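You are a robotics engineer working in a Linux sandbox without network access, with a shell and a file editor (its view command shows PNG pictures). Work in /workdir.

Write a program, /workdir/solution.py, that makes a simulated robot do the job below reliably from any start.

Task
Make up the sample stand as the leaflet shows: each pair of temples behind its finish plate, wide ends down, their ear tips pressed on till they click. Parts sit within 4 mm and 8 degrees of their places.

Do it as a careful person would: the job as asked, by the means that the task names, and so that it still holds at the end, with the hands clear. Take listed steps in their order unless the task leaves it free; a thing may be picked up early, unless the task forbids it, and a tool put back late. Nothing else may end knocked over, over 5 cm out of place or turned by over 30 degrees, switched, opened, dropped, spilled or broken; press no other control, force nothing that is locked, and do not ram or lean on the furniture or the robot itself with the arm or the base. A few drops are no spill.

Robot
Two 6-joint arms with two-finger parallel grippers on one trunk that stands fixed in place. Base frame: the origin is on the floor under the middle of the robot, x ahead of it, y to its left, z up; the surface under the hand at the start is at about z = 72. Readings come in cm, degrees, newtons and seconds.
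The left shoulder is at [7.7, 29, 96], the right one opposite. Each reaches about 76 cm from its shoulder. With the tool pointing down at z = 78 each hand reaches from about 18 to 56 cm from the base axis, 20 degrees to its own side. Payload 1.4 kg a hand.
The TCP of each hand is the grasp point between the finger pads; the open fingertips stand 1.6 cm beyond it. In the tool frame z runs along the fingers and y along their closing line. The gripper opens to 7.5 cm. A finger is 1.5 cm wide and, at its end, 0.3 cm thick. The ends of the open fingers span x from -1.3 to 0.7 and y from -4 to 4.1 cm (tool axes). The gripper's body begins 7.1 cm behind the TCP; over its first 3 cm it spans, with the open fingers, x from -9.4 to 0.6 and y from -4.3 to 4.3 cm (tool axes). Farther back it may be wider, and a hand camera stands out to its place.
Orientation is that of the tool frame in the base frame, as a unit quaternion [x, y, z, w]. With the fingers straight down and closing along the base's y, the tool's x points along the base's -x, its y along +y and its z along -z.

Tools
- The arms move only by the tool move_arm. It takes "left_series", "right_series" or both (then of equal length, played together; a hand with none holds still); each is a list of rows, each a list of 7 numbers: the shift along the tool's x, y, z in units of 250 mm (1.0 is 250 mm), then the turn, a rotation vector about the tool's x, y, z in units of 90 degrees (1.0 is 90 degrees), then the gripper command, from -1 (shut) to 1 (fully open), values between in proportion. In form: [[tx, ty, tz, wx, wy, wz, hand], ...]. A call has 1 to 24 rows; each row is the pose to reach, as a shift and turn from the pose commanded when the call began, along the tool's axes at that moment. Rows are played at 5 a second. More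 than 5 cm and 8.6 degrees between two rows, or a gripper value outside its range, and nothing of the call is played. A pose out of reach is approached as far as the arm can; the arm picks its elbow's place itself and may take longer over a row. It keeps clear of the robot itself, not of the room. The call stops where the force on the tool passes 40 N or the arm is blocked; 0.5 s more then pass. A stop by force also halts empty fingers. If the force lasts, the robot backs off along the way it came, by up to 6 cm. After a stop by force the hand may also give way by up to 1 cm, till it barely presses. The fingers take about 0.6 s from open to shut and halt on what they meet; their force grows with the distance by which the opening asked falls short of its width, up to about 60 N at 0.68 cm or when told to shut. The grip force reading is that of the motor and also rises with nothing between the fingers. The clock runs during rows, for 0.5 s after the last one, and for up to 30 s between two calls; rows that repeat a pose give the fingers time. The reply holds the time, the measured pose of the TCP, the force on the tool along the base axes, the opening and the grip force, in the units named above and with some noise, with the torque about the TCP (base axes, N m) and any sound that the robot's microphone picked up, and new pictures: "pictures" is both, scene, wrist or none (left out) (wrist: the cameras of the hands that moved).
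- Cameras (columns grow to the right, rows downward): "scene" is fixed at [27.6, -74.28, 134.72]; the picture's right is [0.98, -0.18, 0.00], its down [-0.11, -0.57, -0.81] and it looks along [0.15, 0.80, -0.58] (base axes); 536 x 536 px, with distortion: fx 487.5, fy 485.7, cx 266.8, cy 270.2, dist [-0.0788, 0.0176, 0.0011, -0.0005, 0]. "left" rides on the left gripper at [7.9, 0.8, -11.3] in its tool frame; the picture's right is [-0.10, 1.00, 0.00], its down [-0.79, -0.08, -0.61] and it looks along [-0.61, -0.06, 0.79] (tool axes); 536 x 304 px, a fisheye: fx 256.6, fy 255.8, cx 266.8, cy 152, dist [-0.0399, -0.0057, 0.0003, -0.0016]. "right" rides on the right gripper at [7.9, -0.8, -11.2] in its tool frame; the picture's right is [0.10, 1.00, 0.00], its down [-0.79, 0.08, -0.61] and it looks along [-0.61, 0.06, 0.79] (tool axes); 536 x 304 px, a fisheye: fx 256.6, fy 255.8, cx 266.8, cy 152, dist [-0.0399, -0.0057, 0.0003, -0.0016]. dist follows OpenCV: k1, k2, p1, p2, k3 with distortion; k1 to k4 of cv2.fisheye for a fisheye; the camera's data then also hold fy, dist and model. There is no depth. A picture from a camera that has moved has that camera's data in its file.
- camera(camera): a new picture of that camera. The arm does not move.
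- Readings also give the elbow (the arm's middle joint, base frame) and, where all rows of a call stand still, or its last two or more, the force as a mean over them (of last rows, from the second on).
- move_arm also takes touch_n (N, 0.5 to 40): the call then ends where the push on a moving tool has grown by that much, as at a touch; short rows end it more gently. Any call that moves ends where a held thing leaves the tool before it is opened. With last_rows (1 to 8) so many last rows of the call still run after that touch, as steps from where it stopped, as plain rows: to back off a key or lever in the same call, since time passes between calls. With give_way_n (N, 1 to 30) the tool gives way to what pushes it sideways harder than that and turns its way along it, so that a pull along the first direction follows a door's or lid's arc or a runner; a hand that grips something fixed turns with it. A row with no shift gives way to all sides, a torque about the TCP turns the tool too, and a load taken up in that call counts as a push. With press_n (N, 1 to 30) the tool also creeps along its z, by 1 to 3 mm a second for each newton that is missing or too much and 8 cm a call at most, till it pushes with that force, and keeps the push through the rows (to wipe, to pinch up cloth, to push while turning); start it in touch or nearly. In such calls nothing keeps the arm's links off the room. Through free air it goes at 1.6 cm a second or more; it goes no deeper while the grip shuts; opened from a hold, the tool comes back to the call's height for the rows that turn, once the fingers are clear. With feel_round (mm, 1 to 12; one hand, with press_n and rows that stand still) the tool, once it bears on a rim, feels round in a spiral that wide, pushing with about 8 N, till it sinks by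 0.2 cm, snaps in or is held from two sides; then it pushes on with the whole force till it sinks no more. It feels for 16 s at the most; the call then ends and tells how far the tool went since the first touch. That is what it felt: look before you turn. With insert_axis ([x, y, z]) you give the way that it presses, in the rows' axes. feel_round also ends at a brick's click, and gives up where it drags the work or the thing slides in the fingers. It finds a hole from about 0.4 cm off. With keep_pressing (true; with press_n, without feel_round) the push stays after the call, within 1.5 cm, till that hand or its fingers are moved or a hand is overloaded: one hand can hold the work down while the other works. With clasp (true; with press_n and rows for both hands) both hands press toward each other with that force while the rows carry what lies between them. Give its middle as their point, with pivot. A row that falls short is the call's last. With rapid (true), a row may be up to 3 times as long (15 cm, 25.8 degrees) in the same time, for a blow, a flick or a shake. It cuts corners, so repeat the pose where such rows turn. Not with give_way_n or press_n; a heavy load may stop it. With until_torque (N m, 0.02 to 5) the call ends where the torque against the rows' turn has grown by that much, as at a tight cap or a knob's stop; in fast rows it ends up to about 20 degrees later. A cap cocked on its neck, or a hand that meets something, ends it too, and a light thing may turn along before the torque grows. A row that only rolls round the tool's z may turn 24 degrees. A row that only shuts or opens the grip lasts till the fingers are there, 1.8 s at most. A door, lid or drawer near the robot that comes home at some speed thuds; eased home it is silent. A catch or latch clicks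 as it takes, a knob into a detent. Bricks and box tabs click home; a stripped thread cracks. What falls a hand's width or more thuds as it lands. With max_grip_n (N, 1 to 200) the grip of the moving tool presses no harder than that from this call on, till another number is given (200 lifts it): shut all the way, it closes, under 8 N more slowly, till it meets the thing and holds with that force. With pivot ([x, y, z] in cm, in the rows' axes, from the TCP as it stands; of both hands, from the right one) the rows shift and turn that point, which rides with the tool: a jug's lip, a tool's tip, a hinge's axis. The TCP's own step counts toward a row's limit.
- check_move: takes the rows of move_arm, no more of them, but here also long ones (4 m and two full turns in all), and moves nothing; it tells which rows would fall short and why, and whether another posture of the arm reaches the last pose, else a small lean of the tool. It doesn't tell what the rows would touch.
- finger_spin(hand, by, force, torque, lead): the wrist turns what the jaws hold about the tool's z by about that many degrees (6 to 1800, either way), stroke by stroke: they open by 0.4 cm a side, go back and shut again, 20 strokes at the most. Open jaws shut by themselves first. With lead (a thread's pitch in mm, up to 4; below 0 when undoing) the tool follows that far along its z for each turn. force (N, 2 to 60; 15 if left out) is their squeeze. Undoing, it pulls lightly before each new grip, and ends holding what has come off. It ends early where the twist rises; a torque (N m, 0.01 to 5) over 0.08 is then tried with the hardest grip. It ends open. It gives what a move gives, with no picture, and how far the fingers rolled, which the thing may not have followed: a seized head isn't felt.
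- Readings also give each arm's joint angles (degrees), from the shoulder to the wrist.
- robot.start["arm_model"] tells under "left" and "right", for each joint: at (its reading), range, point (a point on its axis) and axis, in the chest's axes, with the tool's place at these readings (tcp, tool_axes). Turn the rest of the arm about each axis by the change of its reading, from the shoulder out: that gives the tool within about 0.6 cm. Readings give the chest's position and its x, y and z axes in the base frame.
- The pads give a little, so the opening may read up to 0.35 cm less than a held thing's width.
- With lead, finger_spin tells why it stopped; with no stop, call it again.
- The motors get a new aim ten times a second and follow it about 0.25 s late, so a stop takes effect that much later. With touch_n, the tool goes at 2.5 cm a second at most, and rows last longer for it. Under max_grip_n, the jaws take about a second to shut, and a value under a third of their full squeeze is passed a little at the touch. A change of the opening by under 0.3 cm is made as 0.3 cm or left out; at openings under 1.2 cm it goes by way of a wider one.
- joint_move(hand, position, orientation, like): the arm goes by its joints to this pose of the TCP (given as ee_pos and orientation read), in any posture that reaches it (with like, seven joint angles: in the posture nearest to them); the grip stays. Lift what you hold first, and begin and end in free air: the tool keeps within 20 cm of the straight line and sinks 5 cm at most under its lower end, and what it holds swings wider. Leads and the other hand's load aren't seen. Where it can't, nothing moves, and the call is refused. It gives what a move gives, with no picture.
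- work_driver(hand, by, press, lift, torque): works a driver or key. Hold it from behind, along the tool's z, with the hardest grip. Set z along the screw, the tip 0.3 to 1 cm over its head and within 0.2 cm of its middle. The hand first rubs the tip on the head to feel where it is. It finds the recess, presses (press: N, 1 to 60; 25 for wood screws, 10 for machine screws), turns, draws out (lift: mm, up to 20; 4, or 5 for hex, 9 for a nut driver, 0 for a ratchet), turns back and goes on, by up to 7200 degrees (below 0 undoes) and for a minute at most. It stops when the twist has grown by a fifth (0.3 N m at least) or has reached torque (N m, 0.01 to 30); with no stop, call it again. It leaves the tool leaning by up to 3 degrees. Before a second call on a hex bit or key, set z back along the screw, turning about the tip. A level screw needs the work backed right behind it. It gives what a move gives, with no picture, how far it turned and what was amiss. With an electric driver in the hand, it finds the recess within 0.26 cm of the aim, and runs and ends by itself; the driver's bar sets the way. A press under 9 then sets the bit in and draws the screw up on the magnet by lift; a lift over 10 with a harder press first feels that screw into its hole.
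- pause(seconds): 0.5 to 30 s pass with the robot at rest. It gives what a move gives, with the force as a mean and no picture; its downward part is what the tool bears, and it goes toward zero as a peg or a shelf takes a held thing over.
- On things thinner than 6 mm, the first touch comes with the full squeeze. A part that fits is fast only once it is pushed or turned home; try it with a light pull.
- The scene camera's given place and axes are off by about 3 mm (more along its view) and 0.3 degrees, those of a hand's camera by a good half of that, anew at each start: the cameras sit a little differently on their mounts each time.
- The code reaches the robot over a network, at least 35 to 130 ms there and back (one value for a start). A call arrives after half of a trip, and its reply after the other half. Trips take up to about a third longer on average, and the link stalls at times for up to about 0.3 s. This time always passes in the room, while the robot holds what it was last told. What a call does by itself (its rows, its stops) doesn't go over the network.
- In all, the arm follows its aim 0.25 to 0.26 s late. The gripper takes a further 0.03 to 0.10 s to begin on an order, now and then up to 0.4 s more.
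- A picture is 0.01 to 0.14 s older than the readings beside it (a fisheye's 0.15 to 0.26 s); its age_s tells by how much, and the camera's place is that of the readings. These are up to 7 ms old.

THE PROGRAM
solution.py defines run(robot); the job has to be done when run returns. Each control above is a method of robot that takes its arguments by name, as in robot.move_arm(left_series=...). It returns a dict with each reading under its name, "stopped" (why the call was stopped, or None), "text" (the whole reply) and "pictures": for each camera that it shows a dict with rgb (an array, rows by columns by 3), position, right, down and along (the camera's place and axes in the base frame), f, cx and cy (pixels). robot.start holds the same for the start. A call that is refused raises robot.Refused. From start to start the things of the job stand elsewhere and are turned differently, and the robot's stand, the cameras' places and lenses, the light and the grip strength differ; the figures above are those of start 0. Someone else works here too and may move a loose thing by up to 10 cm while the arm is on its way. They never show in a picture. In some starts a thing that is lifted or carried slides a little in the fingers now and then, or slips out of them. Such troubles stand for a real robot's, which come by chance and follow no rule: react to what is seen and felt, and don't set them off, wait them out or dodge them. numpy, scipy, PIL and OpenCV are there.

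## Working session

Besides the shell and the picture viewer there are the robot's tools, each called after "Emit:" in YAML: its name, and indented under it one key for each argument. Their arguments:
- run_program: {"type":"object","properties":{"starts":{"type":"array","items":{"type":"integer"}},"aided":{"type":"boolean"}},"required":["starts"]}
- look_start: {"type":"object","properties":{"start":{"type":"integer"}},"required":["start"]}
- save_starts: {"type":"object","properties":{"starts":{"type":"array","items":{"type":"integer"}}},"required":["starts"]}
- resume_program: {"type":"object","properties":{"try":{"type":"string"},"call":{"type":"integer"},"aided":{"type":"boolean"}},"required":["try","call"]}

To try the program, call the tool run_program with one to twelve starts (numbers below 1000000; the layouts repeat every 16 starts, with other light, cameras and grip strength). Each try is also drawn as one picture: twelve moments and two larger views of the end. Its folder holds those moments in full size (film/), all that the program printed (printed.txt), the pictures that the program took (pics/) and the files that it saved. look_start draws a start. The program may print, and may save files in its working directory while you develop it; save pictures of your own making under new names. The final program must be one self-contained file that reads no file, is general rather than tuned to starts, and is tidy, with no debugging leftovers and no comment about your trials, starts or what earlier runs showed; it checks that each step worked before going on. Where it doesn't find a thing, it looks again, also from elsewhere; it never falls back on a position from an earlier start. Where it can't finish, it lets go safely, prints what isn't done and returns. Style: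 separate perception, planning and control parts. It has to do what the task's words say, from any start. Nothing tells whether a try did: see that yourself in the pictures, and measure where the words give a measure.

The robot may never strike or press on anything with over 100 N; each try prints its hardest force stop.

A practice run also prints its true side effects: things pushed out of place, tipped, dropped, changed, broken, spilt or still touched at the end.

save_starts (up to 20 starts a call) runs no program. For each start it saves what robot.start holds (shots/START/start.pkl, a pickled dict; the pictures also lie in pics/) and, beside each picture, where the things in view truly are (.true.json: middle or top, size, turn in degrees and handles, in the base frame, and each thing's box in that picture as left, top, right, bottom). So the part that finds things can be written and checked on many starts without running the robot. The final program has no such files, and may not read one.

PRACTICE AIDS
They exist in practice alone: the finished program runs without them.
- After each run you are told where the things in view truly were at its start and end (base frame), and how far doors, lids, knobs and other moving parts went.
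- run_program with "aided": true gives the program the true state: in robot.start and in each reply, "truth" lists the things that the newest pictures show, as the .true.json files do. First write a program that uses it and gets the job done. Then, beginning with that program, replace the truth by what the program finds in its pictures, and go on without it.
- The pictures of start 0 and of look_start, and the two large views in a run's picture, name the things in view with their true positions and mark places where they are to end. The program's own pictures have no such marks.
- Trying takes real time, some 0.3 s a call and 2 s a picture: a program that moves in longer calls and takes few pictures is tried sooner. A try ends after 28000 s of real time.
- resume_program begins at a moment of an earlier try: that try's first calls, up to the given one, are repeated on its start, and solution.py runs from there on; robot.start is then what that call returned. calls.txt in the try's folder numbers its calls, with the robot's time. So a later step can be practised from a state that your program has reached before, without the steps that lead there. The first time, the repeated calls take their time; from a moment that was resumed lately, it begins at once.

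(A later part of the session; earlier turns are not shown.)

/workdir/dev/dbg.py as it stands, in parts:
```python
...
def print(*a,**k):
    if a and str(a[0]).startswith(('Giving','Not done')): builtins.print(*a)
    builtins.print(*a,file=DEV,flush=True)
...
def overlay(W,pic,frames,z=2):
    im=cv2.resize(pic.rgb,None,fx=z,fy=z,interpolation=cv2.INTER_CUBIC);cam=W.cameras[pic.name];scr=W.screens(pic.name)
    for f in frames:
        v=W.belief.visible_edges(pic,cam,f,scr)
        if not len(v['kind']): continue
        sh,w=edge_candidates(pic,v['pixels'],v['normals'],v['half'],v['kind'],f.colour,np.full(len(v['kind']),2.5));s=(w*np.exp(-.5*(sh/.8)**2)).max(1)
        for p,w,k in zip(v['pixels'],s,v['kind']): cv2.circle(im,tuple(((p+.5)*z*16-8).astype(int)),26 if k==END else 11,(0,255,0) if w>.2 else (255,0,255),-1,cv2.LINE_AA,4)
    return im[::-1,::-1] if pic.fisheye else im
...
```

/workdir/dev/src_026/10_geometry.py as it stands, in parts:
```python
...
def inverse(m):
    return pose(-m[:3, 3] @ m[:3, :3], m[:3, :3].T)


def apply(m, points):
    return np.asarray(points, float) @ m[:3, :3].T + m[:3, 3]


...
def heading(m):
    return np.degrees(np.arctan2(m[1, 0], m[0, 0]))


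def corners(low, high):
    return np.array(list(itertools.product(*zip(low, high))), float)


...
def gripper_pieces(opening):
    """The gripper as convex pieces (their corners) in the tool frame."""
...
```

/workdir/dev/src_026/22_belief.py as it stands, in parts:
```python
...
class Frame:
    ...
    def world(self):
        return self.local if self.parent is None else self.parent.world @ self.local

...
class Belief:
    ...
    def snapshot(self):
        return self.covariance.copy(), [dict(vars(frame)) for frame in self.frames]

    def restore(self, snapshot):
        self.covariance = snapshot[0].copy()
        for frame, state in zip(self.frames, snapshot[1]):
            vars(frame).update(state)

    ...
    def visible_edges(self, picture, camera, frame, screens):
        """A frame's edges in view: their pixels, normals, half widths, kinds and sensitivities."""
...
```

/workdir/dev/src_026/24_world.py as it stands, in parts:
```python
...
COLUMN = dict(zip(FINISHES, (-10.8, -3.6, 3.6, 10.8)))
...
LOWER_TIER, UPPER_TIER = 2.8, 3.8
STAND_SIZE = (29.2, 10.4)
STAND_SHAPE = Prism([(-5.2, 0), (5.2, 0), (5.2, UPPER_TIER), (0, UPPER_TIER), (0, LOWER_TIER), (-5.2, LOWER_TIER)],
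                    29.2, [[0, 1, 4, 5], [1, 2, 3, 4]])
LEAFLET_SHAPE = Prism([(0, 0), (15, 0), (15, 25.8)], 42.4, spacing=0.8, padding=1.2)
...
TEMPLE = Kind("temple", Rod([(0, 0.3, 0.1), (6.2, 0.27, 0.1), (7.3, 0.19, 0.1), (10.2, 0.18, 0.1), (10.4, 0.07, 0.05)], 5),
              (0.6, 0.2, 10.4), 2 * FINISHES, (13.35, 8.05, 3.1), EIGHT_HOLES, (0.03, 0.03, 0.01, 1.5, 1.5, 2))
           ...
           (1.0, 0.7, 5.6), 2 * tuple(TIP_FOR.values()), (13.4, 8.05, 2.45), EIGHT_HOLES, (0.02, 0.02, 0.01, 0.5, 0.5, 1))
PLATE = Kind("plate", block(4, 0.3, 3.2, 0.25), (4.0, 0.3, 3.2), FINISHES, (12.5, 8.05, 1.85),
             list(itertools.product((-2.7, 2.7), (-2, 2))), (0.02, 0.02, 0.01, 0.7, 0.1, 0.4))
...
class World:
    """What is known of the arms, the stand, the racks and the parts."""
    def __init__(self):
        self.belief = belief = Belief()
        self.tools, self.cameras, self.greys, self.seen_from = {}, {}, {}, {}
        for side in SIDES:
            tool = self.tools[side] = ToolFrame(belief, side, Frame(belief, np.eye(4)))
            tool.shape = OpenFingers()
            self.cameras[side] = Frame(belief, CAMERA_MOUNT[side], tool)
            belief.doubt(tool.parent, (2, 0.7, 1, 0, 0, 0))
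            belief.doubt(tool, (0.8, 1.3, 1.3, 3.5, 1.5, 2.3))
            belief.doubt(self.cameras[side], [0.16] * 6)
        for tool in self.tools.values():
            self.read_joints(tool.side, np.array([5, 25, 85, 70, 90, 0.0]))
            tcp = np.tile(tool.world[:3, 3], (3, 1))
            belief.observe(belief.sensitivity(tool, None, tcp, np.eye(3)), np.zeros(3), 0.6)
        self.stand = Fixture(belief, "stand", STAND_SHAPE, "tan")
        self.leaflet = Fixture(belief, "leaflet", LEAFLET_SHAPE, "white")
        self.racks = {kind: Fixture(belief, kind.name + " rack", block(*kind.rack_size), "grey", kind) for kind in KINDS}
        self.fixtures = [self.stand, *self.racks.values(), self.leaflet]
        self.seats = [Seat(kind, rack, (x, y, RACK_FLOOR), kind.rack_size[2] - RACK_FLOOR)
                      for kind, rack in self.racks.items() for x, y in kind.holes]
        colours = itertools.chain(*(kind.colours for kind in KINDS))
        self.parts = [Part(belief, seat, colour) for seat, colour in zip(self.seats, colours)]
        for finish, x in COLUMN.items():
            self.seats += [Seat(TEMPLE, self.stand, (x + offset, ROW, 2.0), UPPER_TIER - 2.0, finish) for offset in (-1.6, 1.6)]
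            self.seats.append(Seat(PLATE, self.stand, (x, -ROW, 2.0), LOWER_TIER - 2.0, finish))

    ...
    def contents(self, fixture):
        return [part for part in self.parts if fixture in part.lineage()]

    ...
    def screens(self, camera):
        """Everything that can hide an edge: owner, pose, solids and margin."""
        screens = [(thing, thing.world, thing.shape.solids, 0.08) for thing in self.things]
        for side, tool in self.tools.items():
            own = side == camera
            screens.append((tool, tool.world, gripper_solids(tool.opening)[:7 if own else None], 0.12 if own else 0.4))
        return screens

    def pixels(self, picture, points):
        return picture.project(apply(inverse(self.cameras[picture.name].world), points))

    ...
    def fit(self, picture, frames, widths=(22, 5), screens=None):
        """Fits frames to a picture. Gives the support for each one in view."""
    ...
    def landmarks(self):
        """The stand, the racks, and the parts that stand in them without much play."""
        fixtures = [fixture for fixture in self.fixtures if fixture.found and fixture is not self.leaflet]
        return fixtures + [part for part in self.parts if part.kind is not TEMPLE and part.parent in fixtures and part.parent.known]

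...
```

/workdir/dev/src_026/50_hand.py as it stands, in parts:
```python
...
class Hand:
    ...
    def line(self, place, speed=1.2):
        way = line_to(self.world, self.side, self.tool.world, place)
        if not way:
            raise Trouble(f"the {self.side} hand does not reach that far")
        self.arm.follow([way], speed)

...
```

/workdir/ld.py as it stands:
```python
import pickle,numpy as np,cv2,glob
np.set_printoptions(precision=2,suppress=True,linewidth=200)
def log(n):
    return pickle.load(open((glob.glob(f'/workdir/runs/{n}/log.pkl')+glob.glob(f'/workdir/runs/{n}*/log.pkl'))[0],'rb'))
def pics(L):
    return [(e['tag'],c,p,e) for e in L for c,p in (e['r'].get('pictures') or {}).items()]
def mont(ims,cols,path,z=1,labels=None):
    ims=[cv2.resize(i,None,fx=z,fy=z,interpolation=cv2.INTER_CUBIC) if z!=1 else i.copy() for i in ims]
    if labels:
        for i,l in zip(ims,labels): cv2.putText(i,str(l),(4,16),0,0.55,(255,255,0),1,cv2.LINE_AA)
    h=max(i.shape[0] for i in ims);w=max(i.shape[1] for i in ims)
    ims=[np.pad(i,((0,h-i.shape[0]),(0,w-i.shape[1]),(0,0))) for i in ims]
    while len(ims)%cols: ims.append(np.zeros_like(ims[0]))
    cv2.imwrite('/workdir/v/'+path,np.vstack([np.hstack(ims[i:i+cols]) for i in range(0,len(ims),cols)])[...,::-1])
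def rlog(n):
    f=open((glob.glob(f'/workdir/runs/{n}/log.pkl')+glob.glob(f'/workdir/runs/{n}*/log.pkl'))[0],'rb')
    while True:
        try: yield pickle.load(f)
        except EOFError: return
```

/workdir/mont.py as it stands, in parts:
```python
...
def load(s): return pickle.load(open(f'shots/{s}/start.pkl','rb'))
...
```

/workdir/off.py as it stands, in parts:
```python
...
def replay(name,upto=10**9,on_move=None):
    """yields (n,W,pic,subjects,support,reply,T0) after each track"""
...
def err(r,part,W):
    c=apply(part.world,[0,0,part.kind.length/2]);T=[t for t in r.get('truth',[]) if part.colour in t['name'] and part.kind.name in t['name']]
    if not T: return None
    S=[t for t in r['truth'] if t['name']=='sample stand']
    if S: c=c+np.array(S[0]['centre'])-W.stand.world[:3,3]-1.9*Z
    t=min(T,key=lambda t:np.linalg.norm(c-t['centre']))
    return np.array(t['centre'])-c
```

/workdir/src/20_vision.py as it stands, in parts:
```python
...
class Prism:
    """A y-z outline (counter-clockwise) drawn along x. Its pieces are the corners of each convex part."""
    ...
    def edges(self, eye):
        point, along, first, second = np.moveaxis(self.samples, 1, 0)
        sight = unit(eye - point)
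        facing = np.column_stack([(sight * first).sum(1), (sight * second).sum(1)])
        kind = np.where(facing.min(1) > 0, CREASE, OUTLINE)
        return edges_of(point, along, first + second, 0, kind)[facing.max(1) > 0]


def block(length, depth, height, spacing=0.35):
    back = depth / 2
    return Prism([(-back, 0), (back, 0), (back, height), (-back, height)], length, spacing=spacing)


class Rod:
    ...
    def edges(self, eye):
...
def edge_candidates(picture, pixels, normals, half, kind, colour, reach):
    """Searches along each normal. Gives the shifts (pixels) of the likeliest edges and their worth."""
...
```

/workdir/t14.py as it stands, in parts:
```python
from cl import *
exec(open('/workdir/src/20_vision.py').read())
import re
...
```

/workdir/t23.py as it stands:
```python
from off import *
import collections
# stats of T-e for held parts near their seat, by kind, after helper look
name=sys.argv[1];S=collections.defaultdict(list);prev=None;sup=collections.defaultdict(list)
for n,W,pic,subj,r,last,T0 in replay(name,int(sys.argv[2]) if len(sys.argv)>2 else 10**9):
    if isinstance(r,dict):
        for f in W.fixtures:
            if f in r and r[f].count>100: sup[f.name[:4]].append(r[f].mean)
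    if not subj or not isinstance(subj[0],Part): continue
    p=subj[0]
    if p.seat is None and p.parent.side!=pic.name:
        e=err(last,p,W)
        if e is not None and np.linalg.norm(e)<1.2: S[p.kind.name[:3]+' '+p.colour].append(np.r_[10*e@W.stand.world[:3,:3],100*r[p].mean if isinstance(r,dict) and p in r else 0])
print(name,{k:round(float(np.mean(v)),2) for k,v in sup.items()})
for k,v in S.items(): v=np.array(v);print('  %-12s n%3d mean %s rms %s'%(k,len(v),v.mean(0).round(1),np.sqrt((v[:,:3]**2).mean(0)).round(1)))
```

View /workdir/v/a.png

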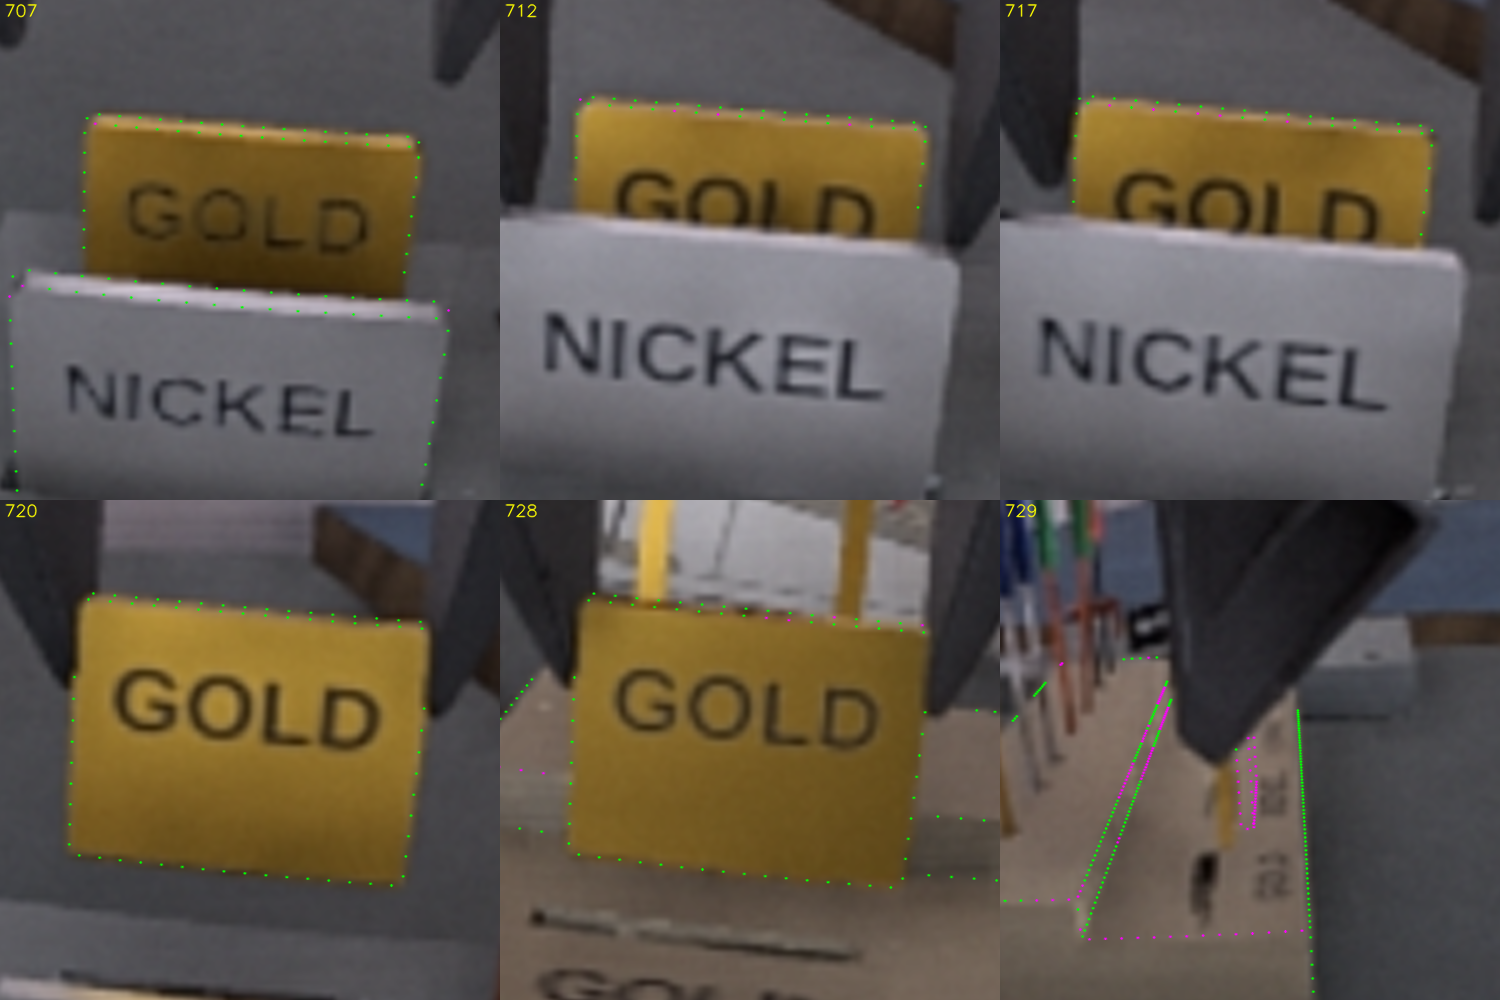

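```bash
cd /workdir; cat > t25.py <<'E'
from off import *
name=sys.argv[1];ns=[int(x) for x in sys.argv[2].split(',')];ims=[];lab=[]
for n,W,pic,subj,r,last,T0 in replay(name,max(ns)):
    if n in ns:
        p=subj[0];z=3;im=np.ascontiguousarray(overlay(W,pic,[p,*W.landmarks()],z)[::-1,::-1]);t=p.parent
        if t.side!=pic.name:
          for piece in gripper_pieces(t.opening)[:8]:
            h=cv2.convexHull((16*z*(W.pixels(pic,apply(t.world,piece))+.5)-8).astype(np.int32));cv2.polylines(im,[h],True,(0,255,255),1,cv2.LINE_AA,4)
        for x in COLUMN.values():
            h=cv2.convexHull((16*z*(W.pixels(pic,apply(W.stand.world,corners((x-2.15,-2.9,2.8),(x+2.15,-2.3,2.8))))+.5)-8).astype(np.int32));cv2.polylines(im,[h],True,(255,0,0),1,cv2.LINE_AA,4)
        ims.append(np.ascontiguousarray(im[::-1,::-1][150:]));lab.append(n)
mont(ims,1,'a.png',1,lab)
E
python t25.py 026_start50 728,729
```

```text
(no output)
```

View /workdir/v/a.png

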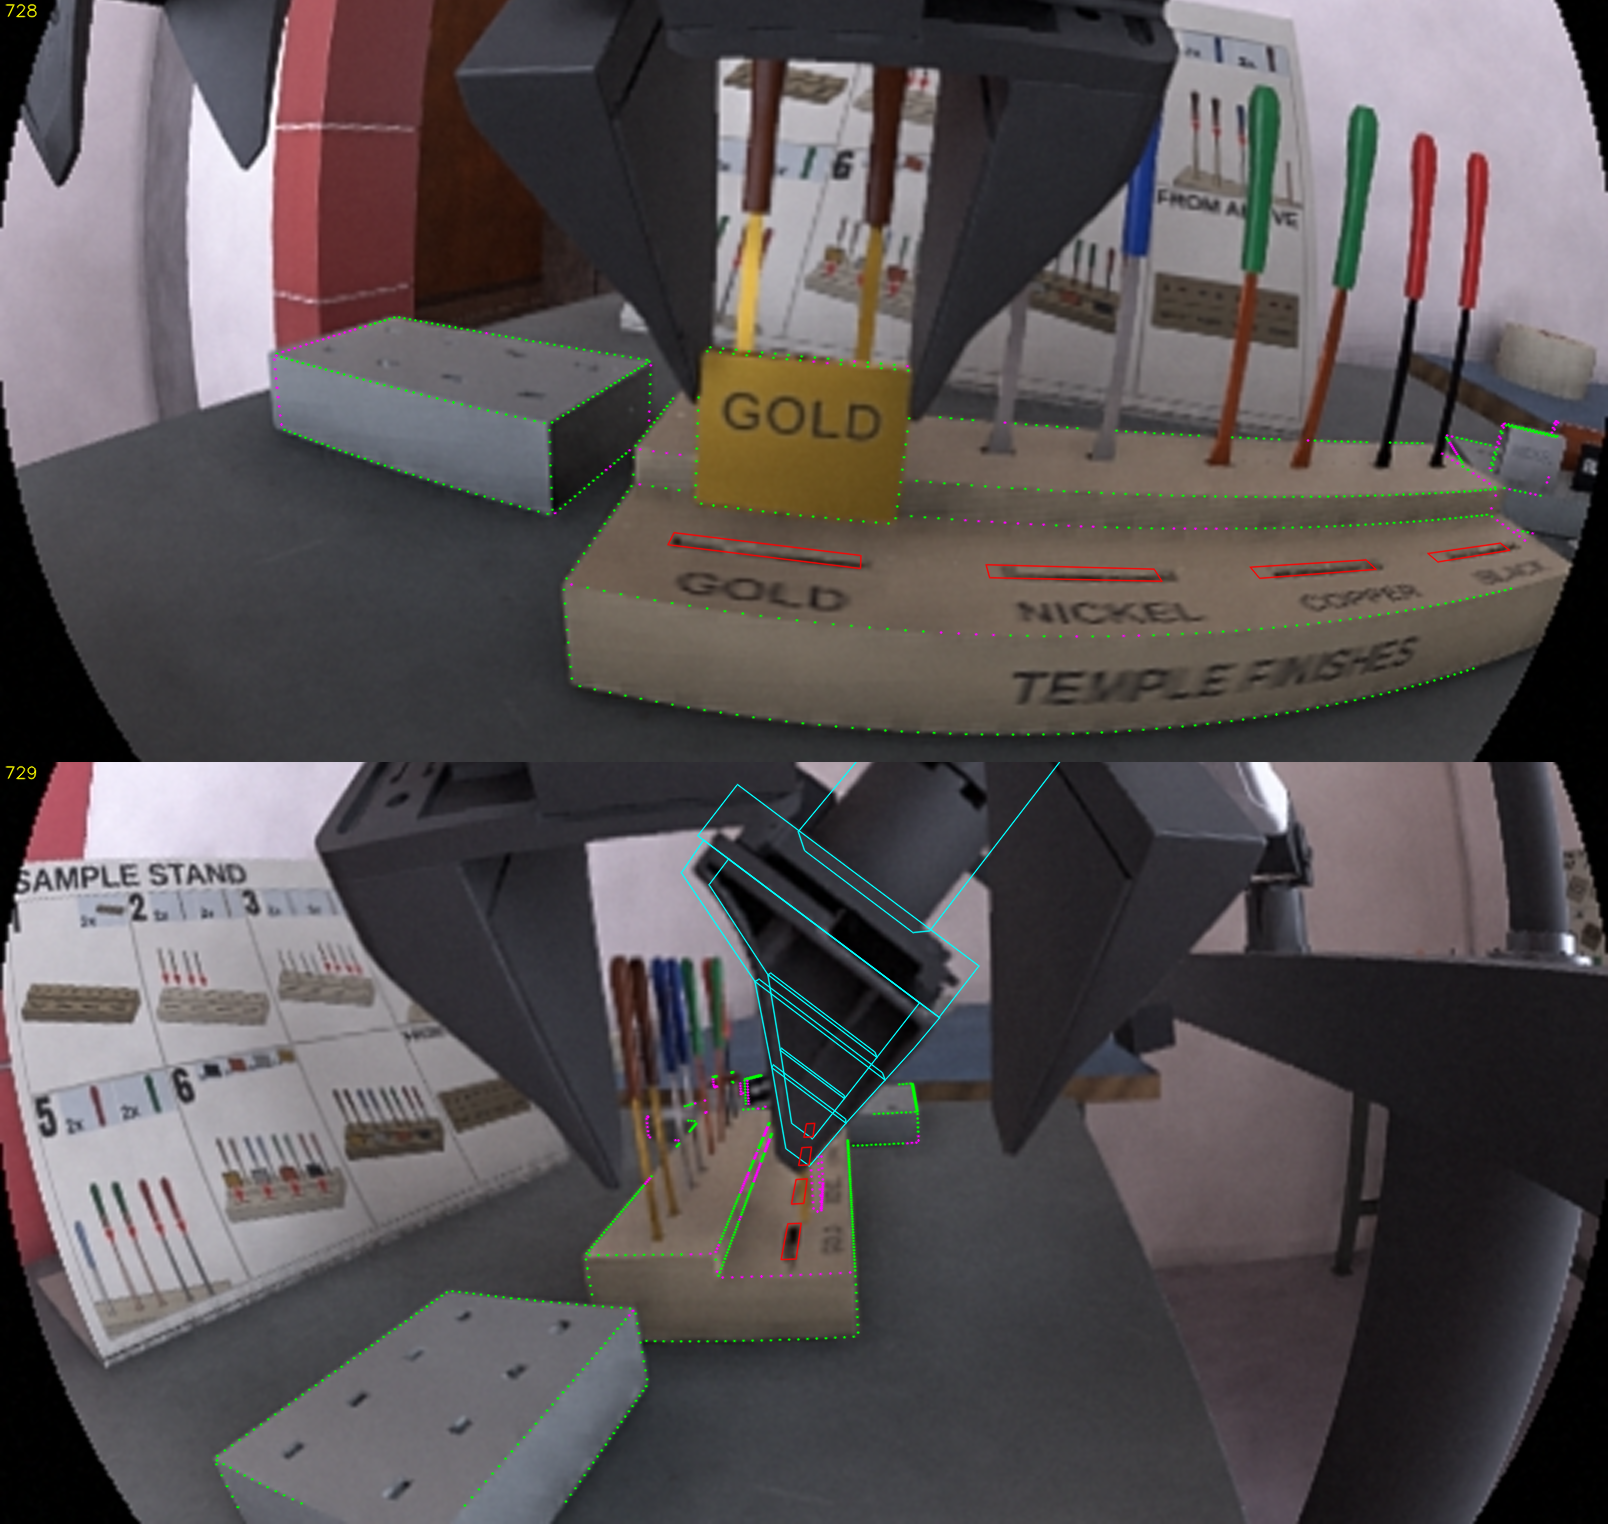

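```bash
cd /workdir; cat > t26.py <<'E'
from off import *
name=sys.argv[1];ns=[int(x) for x in sys.argv[2].split(',')];ims=[];lab=[]
S=40
for n,W,pic,subj,r,last,T0 in replay(name,max(ns)):
    if n in ns:
        xs=np.arange(-15,15,1/S);ys=np.arange(3.6,-5.6,-1/S);ys=ys[(np.abs(ys-2.6)<.9)|(ys<-1.6)]
        P=np.stack(np.broadcast_arrays(xs[None],ys[:,None],np.where(ys>0,3.8,2.8)[:,None]),-1)
        px=W.pixels(pic,apply(W.stand.world,P)).astype(np.float32);im=cv2.remap(pic.rgb,px,None,cv2.INTER_CUBIC)
        e=apply(inverse(W.stand.world),W.cameras[pic.name].world[:3,3])
        for x in COLUMN.values():
            for a,b in [(x-2.15,-2.6),(x+2.15,-2.6)]+[(x+o+d,2.6) for o in(-1.6,1.6) for d in(-.5,.5)]:
                i=np.abs(ys-b).argmin();j=int((a+15)*S);cv2.line(im,(j,i-28),(j,i-12),(255,0,0));cv2.line(im,(j,i+12),(j,i+28),(255,0,0))
        ims.append(im);lab.append('%d %s'%(n,e.round()))
mont(ims,1,sys.argv[3],1,lab)
E
python t26.py 026_start50 22,25,39,40,728,729 a.png & python t26.py 026_start54 14,17,110,119,120,200 b.png; wait; python -c "
import cv2,numpy as np
a=cv2.imread('v/a.png');b=cv2.imread('v/b.png');cv2.imwrite('v/a.png',np.vstack([a,b]))"
```

```text
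(no output)
```

View /workdir/v/a.png

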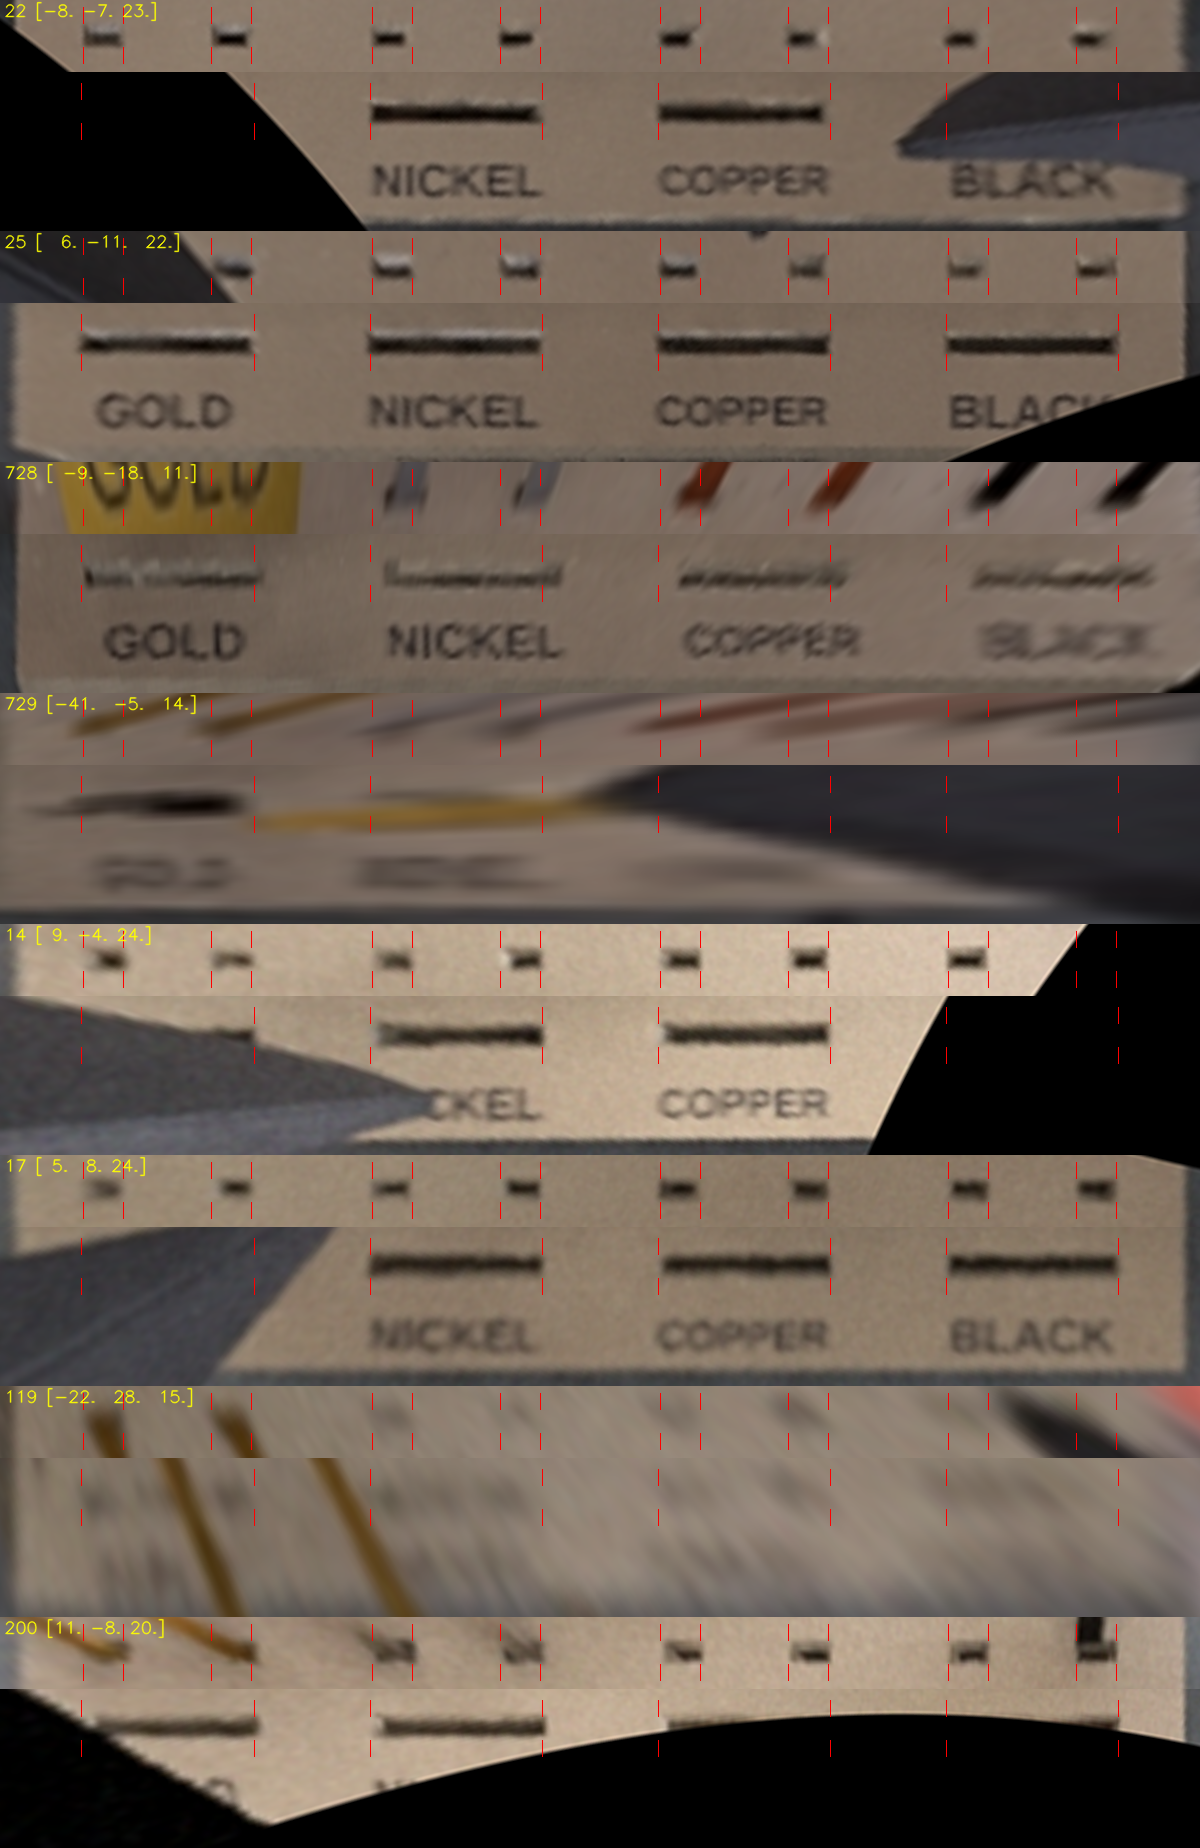

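```bash
cd /workdir; cat > t27.py <<'E'
from off import *
name=sys.argv[1];ns=[int(x) for x in sys.argv[2].split(',')]
_t=World.track;snap={}
def track(W,pic,subjects=(),widths=(22,5)):
    snap['s']=W.belief.snapshot();return _t(W,pic,subjects,widths)
World.track=track
for n,W,pic,subj,r,last,T0 in replay(name,max(ns)):
    if n in ns:
        after=W.belief.snapshot();p=subj[0];temples=[q for q in W.contents(W.stand) if q.kind is TEMPLE]
        for label,fr,wd in [('prior',[],()),('all',W.landmarks()+[p],(22,5)),('stand',[W.stand,p],(22,5)),('stand3',[W.stand,p],(22,8,3)),('+trk',[W.stand,p,W.racks[TEMPLE]],(22,5)),('+temples',[W.stand,p]+temples,(22,5)),('all+temples',W.landmarks()+[p]+temples,(22,5))]:
          for seed in range(2):
            W.belief.restore(snap['s']);s=W.fit(pic,fr,wd) if fr else {}
            print(n,label,(10*err(last,p,W)@W.stand.world[:3,:3]).round(1),' '.join('%s %d/%d'%(str(f)[:6],100*v.mean,v.count) for f,v in s.items()))
        W.belief.restore(after)
        for f in W.fixtures: print(f,f.world[:3,3],heading(f.world),[ (t['centre'],t.get('turn')) for t in last['truth'] if f.name[-7:] in t['name']])
E
python t27.py 026_start50 728
```

```text
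728 prior [ 1.9 -3.2 -2.1] 
728 prior [ 1.9 -3.2 -2.1] 
728 all [-3.   4.8 -3.1] stand 57/380 temple 52/201 plate  44/34 nickel 51/48 copper 10/6 gold p 72/66
728 all [-3.   4.8 -2.9] stand 56/380 temple 52/201 plate  48/33 nickel 51/47 copper 23/4 gold p 72/66
728 stand [-3.   4.9 -3.4] stand 58/380 gold p 72/66
728 stand [-3.   4.9 -3.4] stand 58/380 gold p 72/66
728 stand3 [-3.1  5.2 -3.6] stand 57/381 gold p 72/66
728 stand3 [-3.1  5.2 -3.6] stand 57/381 gold p 72/66
728 +trk [-2.6  4.7 -2.9] stand 57/381 gold p 72/66 temple 54/201
728 +trk [-2.6  4.8 -2.9] stand 57/381 gold p 72/66 temple 54/201
728 +temples [-1.7  2.5 -1.5] stand 53/377 gold p 72/66 nickel 41/25 copper 31/24 black  28/25 gold t 45/15 gold t 74/15 black  62/25 copper 64/25 nickel 6/15
728 +temples [-1.7  2.5 -1.5] stand 53/377 gold p 72/66 nickel 41/25 copper 31/24 black  28/25 gold t 45/15 gold t 74/15 black  62/25 copper 64/25 nickel 6/15
728 all+temples [-1.8  2.7 -1.4] stand 52/377 temple 55/201 plate  59/29 nickel 63/46 gold p 72/66 nickel 45/25 copper 44/24 black  23/25 gold t 46/15 gold t 75/15 black  59/25 copper 61/25 nickel 7/15
728 all+temples [-1.8  2.7 -1.4] stand 52/377 temple 55/201 plate  59/29 nickel 63/46 gold p 72/66 nickel 45/25 copper 44/24 black  23/25 gold t 46/15 gold t 75/15 black  59/25 copper 61/25 nickel 7/15
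stand [47.35  1.72 72.  ] -77.64758378998513 [([47.5, 1.9, 73.9], None)]
temple rack [49.3  26.85 72.  ] -84.77643601308992 []
ear tip rack [ 45.46 -22.72  72.  ] -81.54489168685426 []
plate rack [ 58.82 -23.58  72.  ] -108.76720029675658 []
leaflet [69.08 10.43 72.  ] -93.78834506175093 []
```

```bash
cd /workdir; cat > t28.py <<'E'
from off import *
name=sys.argv[1];n0=int(sys.argv[2])
for n,W,pic,subj,r,last,T0 in replay(name,n0):
    if n==n0: pickle.dump(0,open('/tmp/x','wb'));break
z=6;im=overlay(W,pic,[W.stand],z);raw=cv2.resize(pic.rgb,None,fx=z,fy=z,interpolation=cv2.INTER_CUBIC)[::-1,::-1]
g=lambda a:np.clip((a.astype(float)-30)*1.9,0,255).astype(np.uint8)
mont([g(raw[170*z:300*z,180*z:440*z]),g(im[170*z:300*z,180*z:440*z])],1,'a.png')
E
python t28.py 026_start50 728
```

```text
(no output)
```

View /workdir/v/a.png

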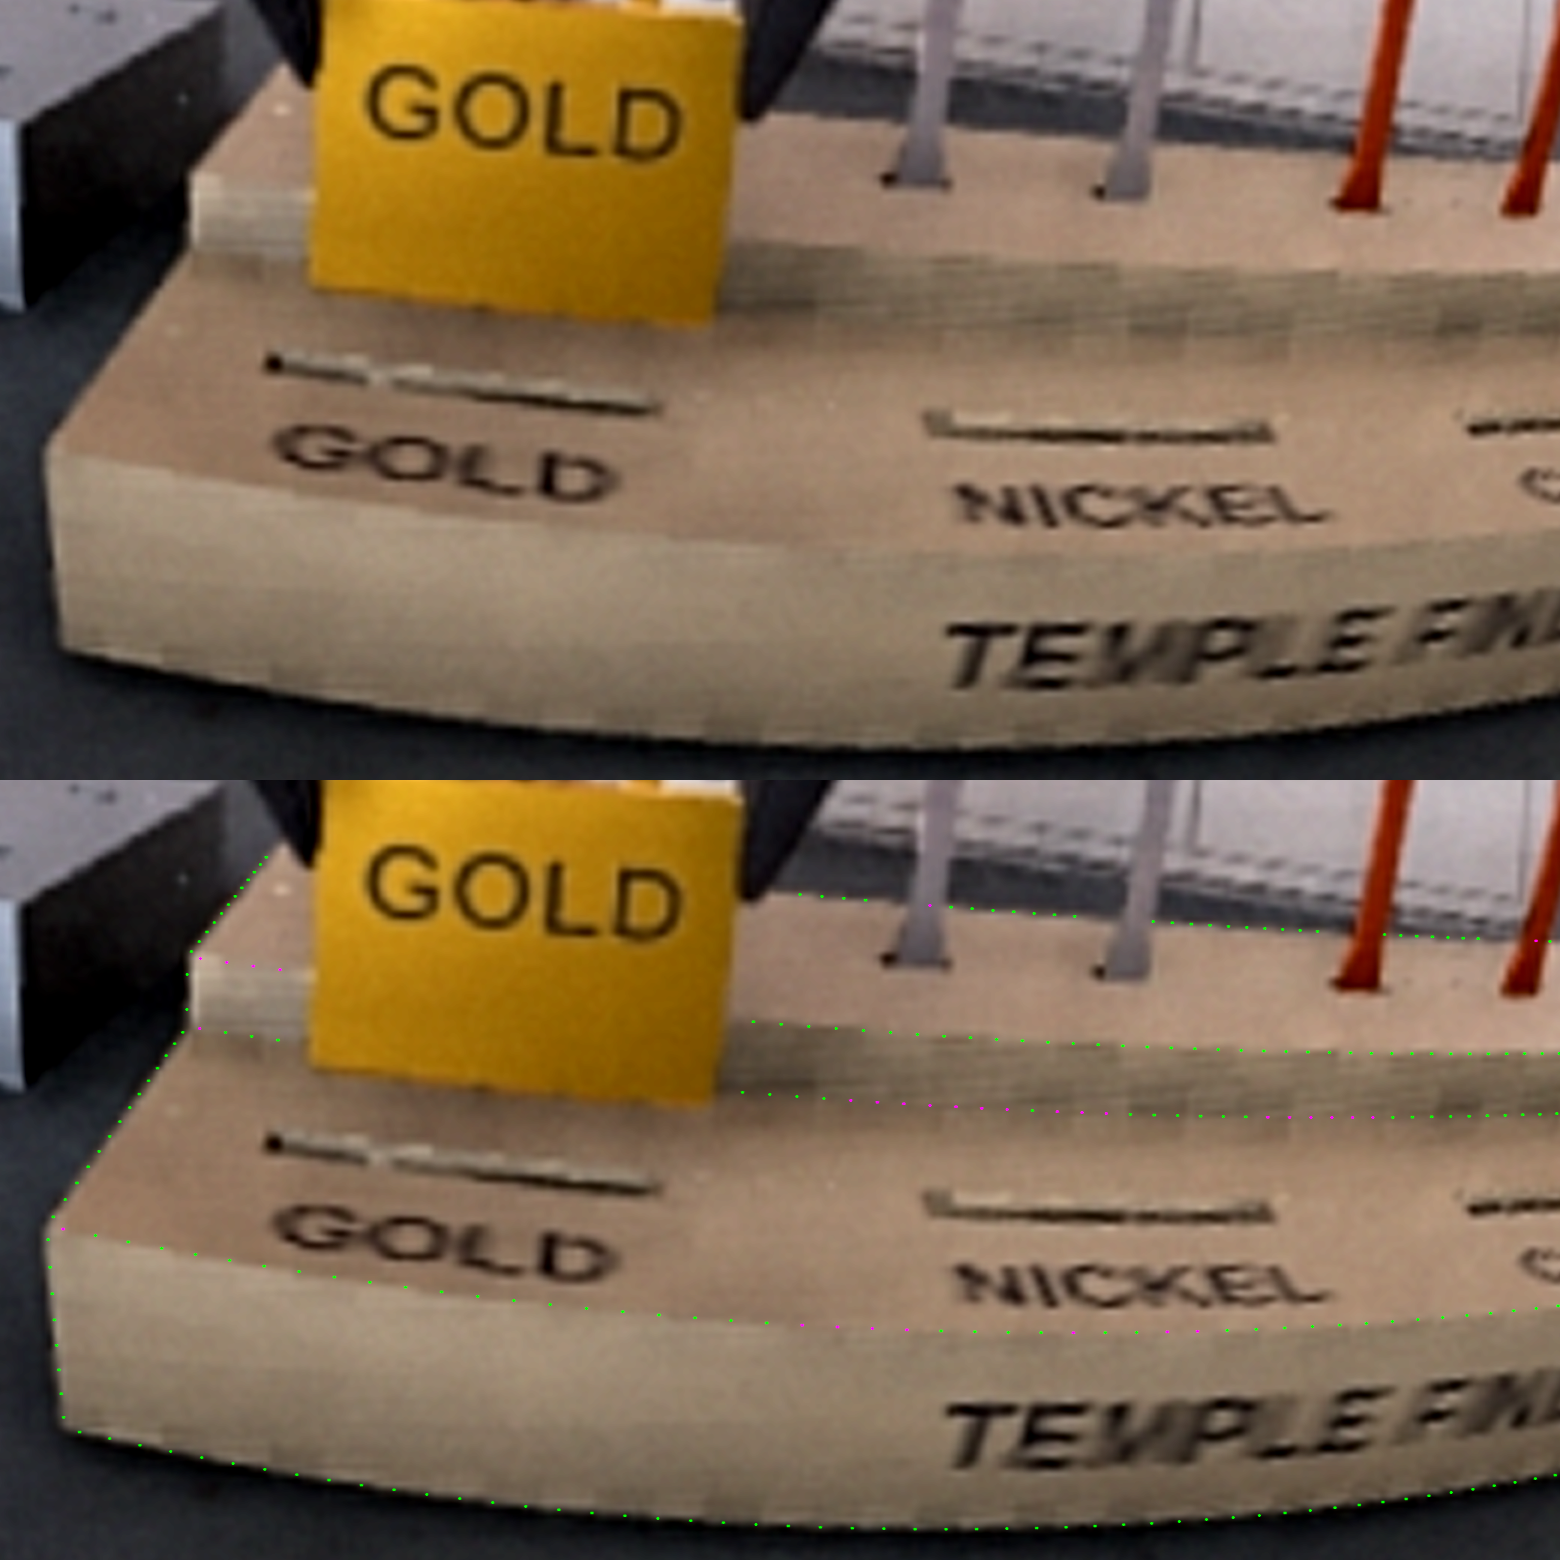

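```bash
cd /workdir; cat > t29.py <<'E'
from off import *
name=sys.argv[1];out=[];k=0;lastj={}
for n,W,pic,subj,r,last,T0 in replay(name,int(sys.argv[2])):
    j=W.tools[pic.name].joints
    if pic.name in lastj and np.abs(j-lastj[pic.name]).max()<4: continue
    lastj[pic.name]=j;cam=W.cameras[pic.name];scr=W.screens(pic.name)
    for f in W.fixtures[:4]:
        if not f.found: continue
        eye=cam.world;edges=f.shape.edges(apply(inverse(f.world),eye[:3,3]));v=W.belief.visible_edges(pic,cam,f,scr)
        if len(v['kind'])<100: continue
        px=W.pixels(pic,apply(f.world,edges['point']));idx=cdist(v['pixels'],px).argmin(1);e=edges[idx]
        g=np.stack([((W.pixels(pic,apply(f.world,e['point']+.01*d))-v['pixels'])*v['normals']).sum(1)/.01 for d in np.eye(3)],1)
        sh,w=edge_candidates(pic,v['pixels'],v['normals'],v['half'],v['kind'],f.colour,np.full(len(e),2.5));b=(w*np.exp(-.5*(sh/1.2)**2)).argmax(1);i=np.arange(len(e))
        out.append(dict(f=f.name,n=n,e=e,g=g,sh=sh[i,b],w=w[i,b],noise=v['noise'],eye=apply(inverse(f.world),eye[:3,3])))
pickle.dump(out,open('/tmp/e_%s.pkl'%name,'wb'))
E
(python t29.py 026_start50 760; python t29.py 026_start54 240; python t29.py 026_start51 1200) & (python t29.py 026_start53 900; python t29.py 026_start55 900; python t29.py 026_start49 100); wait
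cat > t30.py <<'E'
import pickle,glob,numpy as np,sys
np.set_printoptions(precision=2,suppress=True,linewidth=200)
for fx in ('stand','temple rack','ear tip rack','plate rack'):
  D=[d for p in glob.glob('/tmp/e_*.pkl') for d in pickle.load(open(p,'rb')) if d['f']==fx]
  names={}
  def ix(k): return names.setdefault(k,len(names))
  rows=[]
  for d in D:
    e=d['e'];P=e['point'];ax=np.abs(e['along']).argmax(1);G=np.zeros((len(e),40))
    for i in range(len(e)):
        x,y,z=P[i].round(2);g=d['g'][i];sx,sy=np.sign(x),np.sign(y)
        if z==0: G[i,ix('bottom z')]=g[2];G[i,ix('bottom out '+'yx'[ax[i]])]=g[1]*sy if ax[i]==0 else g[0]*sx
        elif ax[i]==0 and fx=='stand' and y==0: G[i,ix('riser%.1f z'%z)]=g[2];G[i,ix('riser%.1f y'%z)]=g[1]
        elif e['kind'][i]==1: G[i,ix('silhouette '+('top','top','vert')[ax[i]]+' px')]=1; G[i,ix('silhouette '+('top','top','vert')[ax[i]]+' cm')]=np.linalg.norm(g)
        else: G[i,ix('crease '+('top','top','vert')[ax[i]]+' up/along')]=g[2] if ax[i]<2 else 0
    rows.append((np.hstack([d['g'],np.cross(P,d['g'])]),G,d['sh'],(d['w']>.3)/d['noise']**2))
  p=np.zeros(40)
  for it in range(6):
    H=np.eye(40)/.1**2*30;b=np.zeros(40)
    for A,G,s,w in rows:
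        z=np.linalg.solve((A.T*w)@A+np.eye(6),(A.T*w)@(s-G@p));ww=w*np.exp(-.5*((s-G@p-A@z)/.8)**2)
        K=np.linalg.inv((A.T*ww)@A+np.eye(6));C=(A.T*ww)@G
        H+=(G.T*ww)@G-C.T@K@C;b+=(G.T*ww)@s-C.T@K@((A.T*ww)@s)
    p=np.linalg.solve(H,b)
  sd=np.sqrt(np.diag(np.linalg.inv(H)))
  print(fx,len(D),'; '.join('%s %.3f±%.3f'%(k,p[i],sd[i]) for k,i in sorted(names.items())))
E
python t30.py
```

```text
stand 484 bottom out x -0.060±0.005; bottom out y -0.049±0.005; bottom z 0.097±0.008; crease top up/along -0.025±0.007; crease vert up/along 0.000±0.018; riser2.8 y 0.043±0.004; riser2.8 z -0.042±0.006; riser3.8 y -0.006±0.004; riser3.8 z -0.024±0.006; silhouette top cm -0.013±0.006; silhouette top px 0.015±0.017; silhouette vert cm -0.005±0.005; silhouette vert px -0.011±0.018
temple rack 178 bottom out x -0.040±0.009; bottom out y 0.001±0.007; bottom z 0.031±0.010; crease top up/along -0.013±0.009; crease vert up/along 0.000±0.018; silhouette top cm 0.005±0.010; silhouette top px 0.001±0.018; silhouette vert cm 0.016±0.008; silhouette vert px -0.004±0.018
ear tip rack 126 bottom out x -0.022±0.012; bottom out y -0.013±0.007; bottom z 0.017±0.010; crease top up/along -0.015±0.009; crease vert up/along 0.000±0.018; silhouette top cm 0.003±0.010; silhouette top px 0.008±0.018; silhouette vert cm -0.001±0.009; silhouette vert px -0.007±0.018
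plate rack 106 bottom out x -0.035±0.008; bottom out y -0.013±0.008; bottom z 0.022±0.012; crease top up/along -0.029±0.012; crease vert up/along 0.000±0.018; silhouette top cm -0.001±0.012; silhouette top px 0.003±0.018; silhouette vert cm -0.011±0.011; silhouette vert px -0.004±0.018
```

```bash
cd /workdir; python - <<'E'
p='src/24_world.py';s=open(p).read()
s=s.replace('''STAND_SHAPE = Prism([(-5.2, 0), (5.2, 0), (5.2, UPPER_TIER), (0, UPPER_TIER), (0, LOWER_TIER), (-5.2, LOWER_TIER)],
                    29.2, [[0, 1, 4, 5], [1, 2, 3, 4]])''','''BEVEL = 0.15  # the stand's lowest strip lies in its own shadow
STAND_SHAPE = Prism([(-5.2, BEVEL), (5.2, BEVEL), (5.2, UPPER_TIER), (0, UPPER_TIER), (0, LOWER_TIER), (-5.2, LOWER_TIER)],
                    29.2, [[0, 1, 4, 5], [1, 2, 3, 4]])''')
s=s.replace("block(*kind.rack_size)","block(*kind.rack_size, foot=0.04)").replace("block(4, 0.3, 3.2, 0.25)","block(4, 0.3, 3.2, spacing=0.25)")
open(p,'w').write(s)
p='src/20_vision.py';s=open(p).read()
s=s.replace("def block(length, depth, height, spacing=0.35):","def block(length, depth, height, foot=0.0, spacing=0.35):").replace("Prism([(-back, 0), (back, 0), (back, height)","Prism([(-back, foot), (back, foot), (back, height)")
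open(p,'w').write(s)
E
(python t23.py 026_start50 850; python t23.py 026_start51 ) > /tmp/a50 & (python t23.py 026_start53 960; python t23.py 026_start55 1000) > /tmp/a53; wait; cat /tmp/a50 /tmp/a53
```

```text
026_start50 {'stan': 0.62, 'temp': 0.62, 'ear ': 0.66, 'plat': 0.56}
  tem nickel   n 11 mean [-0.5 -1.2  0.3 63.5] rms [0.7 1.2 1.1]
  tem gold     n 13 mean [-0.6 -0.4  0.1 74.6] rms [0.7 0.6 0.5]
  tem black    n 10 mean [-0.3 -0.3 -0.2 66.9] rms [0.7 0.6 0.4]
  tem copper   n 11 mean [-0.2 -1.1 -0.6 86.9] rms [0.3 1.2 0.7]
  ear brown    n 12 mean [-0.5  0.4 -0.1 79.4] rms [0.7 0.6 0.4]
  ear blue     n  5 mean [-1.   1.4 -0.4 85.2] rms [1.  1.5 0.5]
  pla gold     n 21 mean [-0.9  0.4 -0.4 58.7] rms [0.9 0.5 0.5]
026_start51 {'stan': 0.62, 'temp': 0.51, 'ear ': 0.61, 'plat': 0.57}
  tem nickel   n 10 mean [ 0.7 -1.3 -0.8 49.9] rms [0.7 1.3 0.8]
  tem gold     n 12 mean [ 0.  -0.7 -0.1 50.4] rms [0.4 0.8 0.6]
  tem black    n 10 mean [ 0.4 -0.6  0.  56. ] rms [0.5 0.7 0.2]
  tem copper   n 10 mean [ 0.6 -1.1 -0.7 81.3] rms [0.7 1.2 0.8]
  ear brown    n 11 mean [-0.5 -1.2 -0.4 73.6] rms [1.  1.3 0.5]
  ear blue     n  5 mean [-0.2 -0.1 -0.4 74.1] rms [0.3 0.3 0.5]
  pla gold     n 43 mean [ 0.2 -0.4 -0.2 55.7] rms [0.5 0.6 0.3]
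  pla nickel   n  5 mean [ 0.1  0.3 -0.3 13.9] rms [0.2 0.4 0.3]
  pla copper   n 66 mean [ 1.2  0.2 -0.1 62.2] rms [1.2 0.4 0.3]
026_start53 {'temp': 0.64, 'ear ': 0.65, 'stan': 0.55, 'plat': 0.49}
  tem nickel   n 13 mean [-0.9 -0.2 -1.7 42.5] rms [1.  0.7 2. ]
  tem gold     n 14 mean [-0.5 -0.9 -0.9 77.8] rms [0.6 1.  1.5]
  tem black    n 10 mean [ 0.2 -0.8 -0.5 63.7] rms [0.3 0.9 0.7]
  tem copper   n 11 mean [-0.2 -0.4 -0.6 87. ] rms [0.4 0.6 0.7]
  ear brown    n 25 mean [-1.4  0.6 -0.4 52. ] rms [1.4 0.9 0.6]
  ear blue     n  7 mean [-1.1  0.6  0.1 62.9] rms [1.1 0.7 0.5]
  pla gold     n 21 mean [-0.9 -0.7 -0.5 65. ] rms [1.1 0.8 0.6]
026_start55 {'temp': 0.47, 'ear ': 0.54, 'plat': 0.52, 'stan': 0.58}
  tem nickel   n 64 mean [-0.3 -0.2  0.1 40.1] rms [0.6 2.5 1.3]
  tem gold     n 10 mean [-0.6  0.1 -0.9 66.3] rms [0.7 0.7 1.1]
  tem black    n 20 mean [ 0.1 -0.8 -0.5 54.9] rms [0.4 1.1 0.8]
  tem copper   n 11 mean [-1.2 -0.1 -0.7 86. ] rms [1.3 0.4 1. ]
  ear brown    n 12 mean [-1.1  0.6 -0.2 78.4] rms [1.4 0.9 0.6]
  ear blue     n  7 mean [-1.   1.8 -0.3 70.8] rms [1.  1.9 0.6]
```

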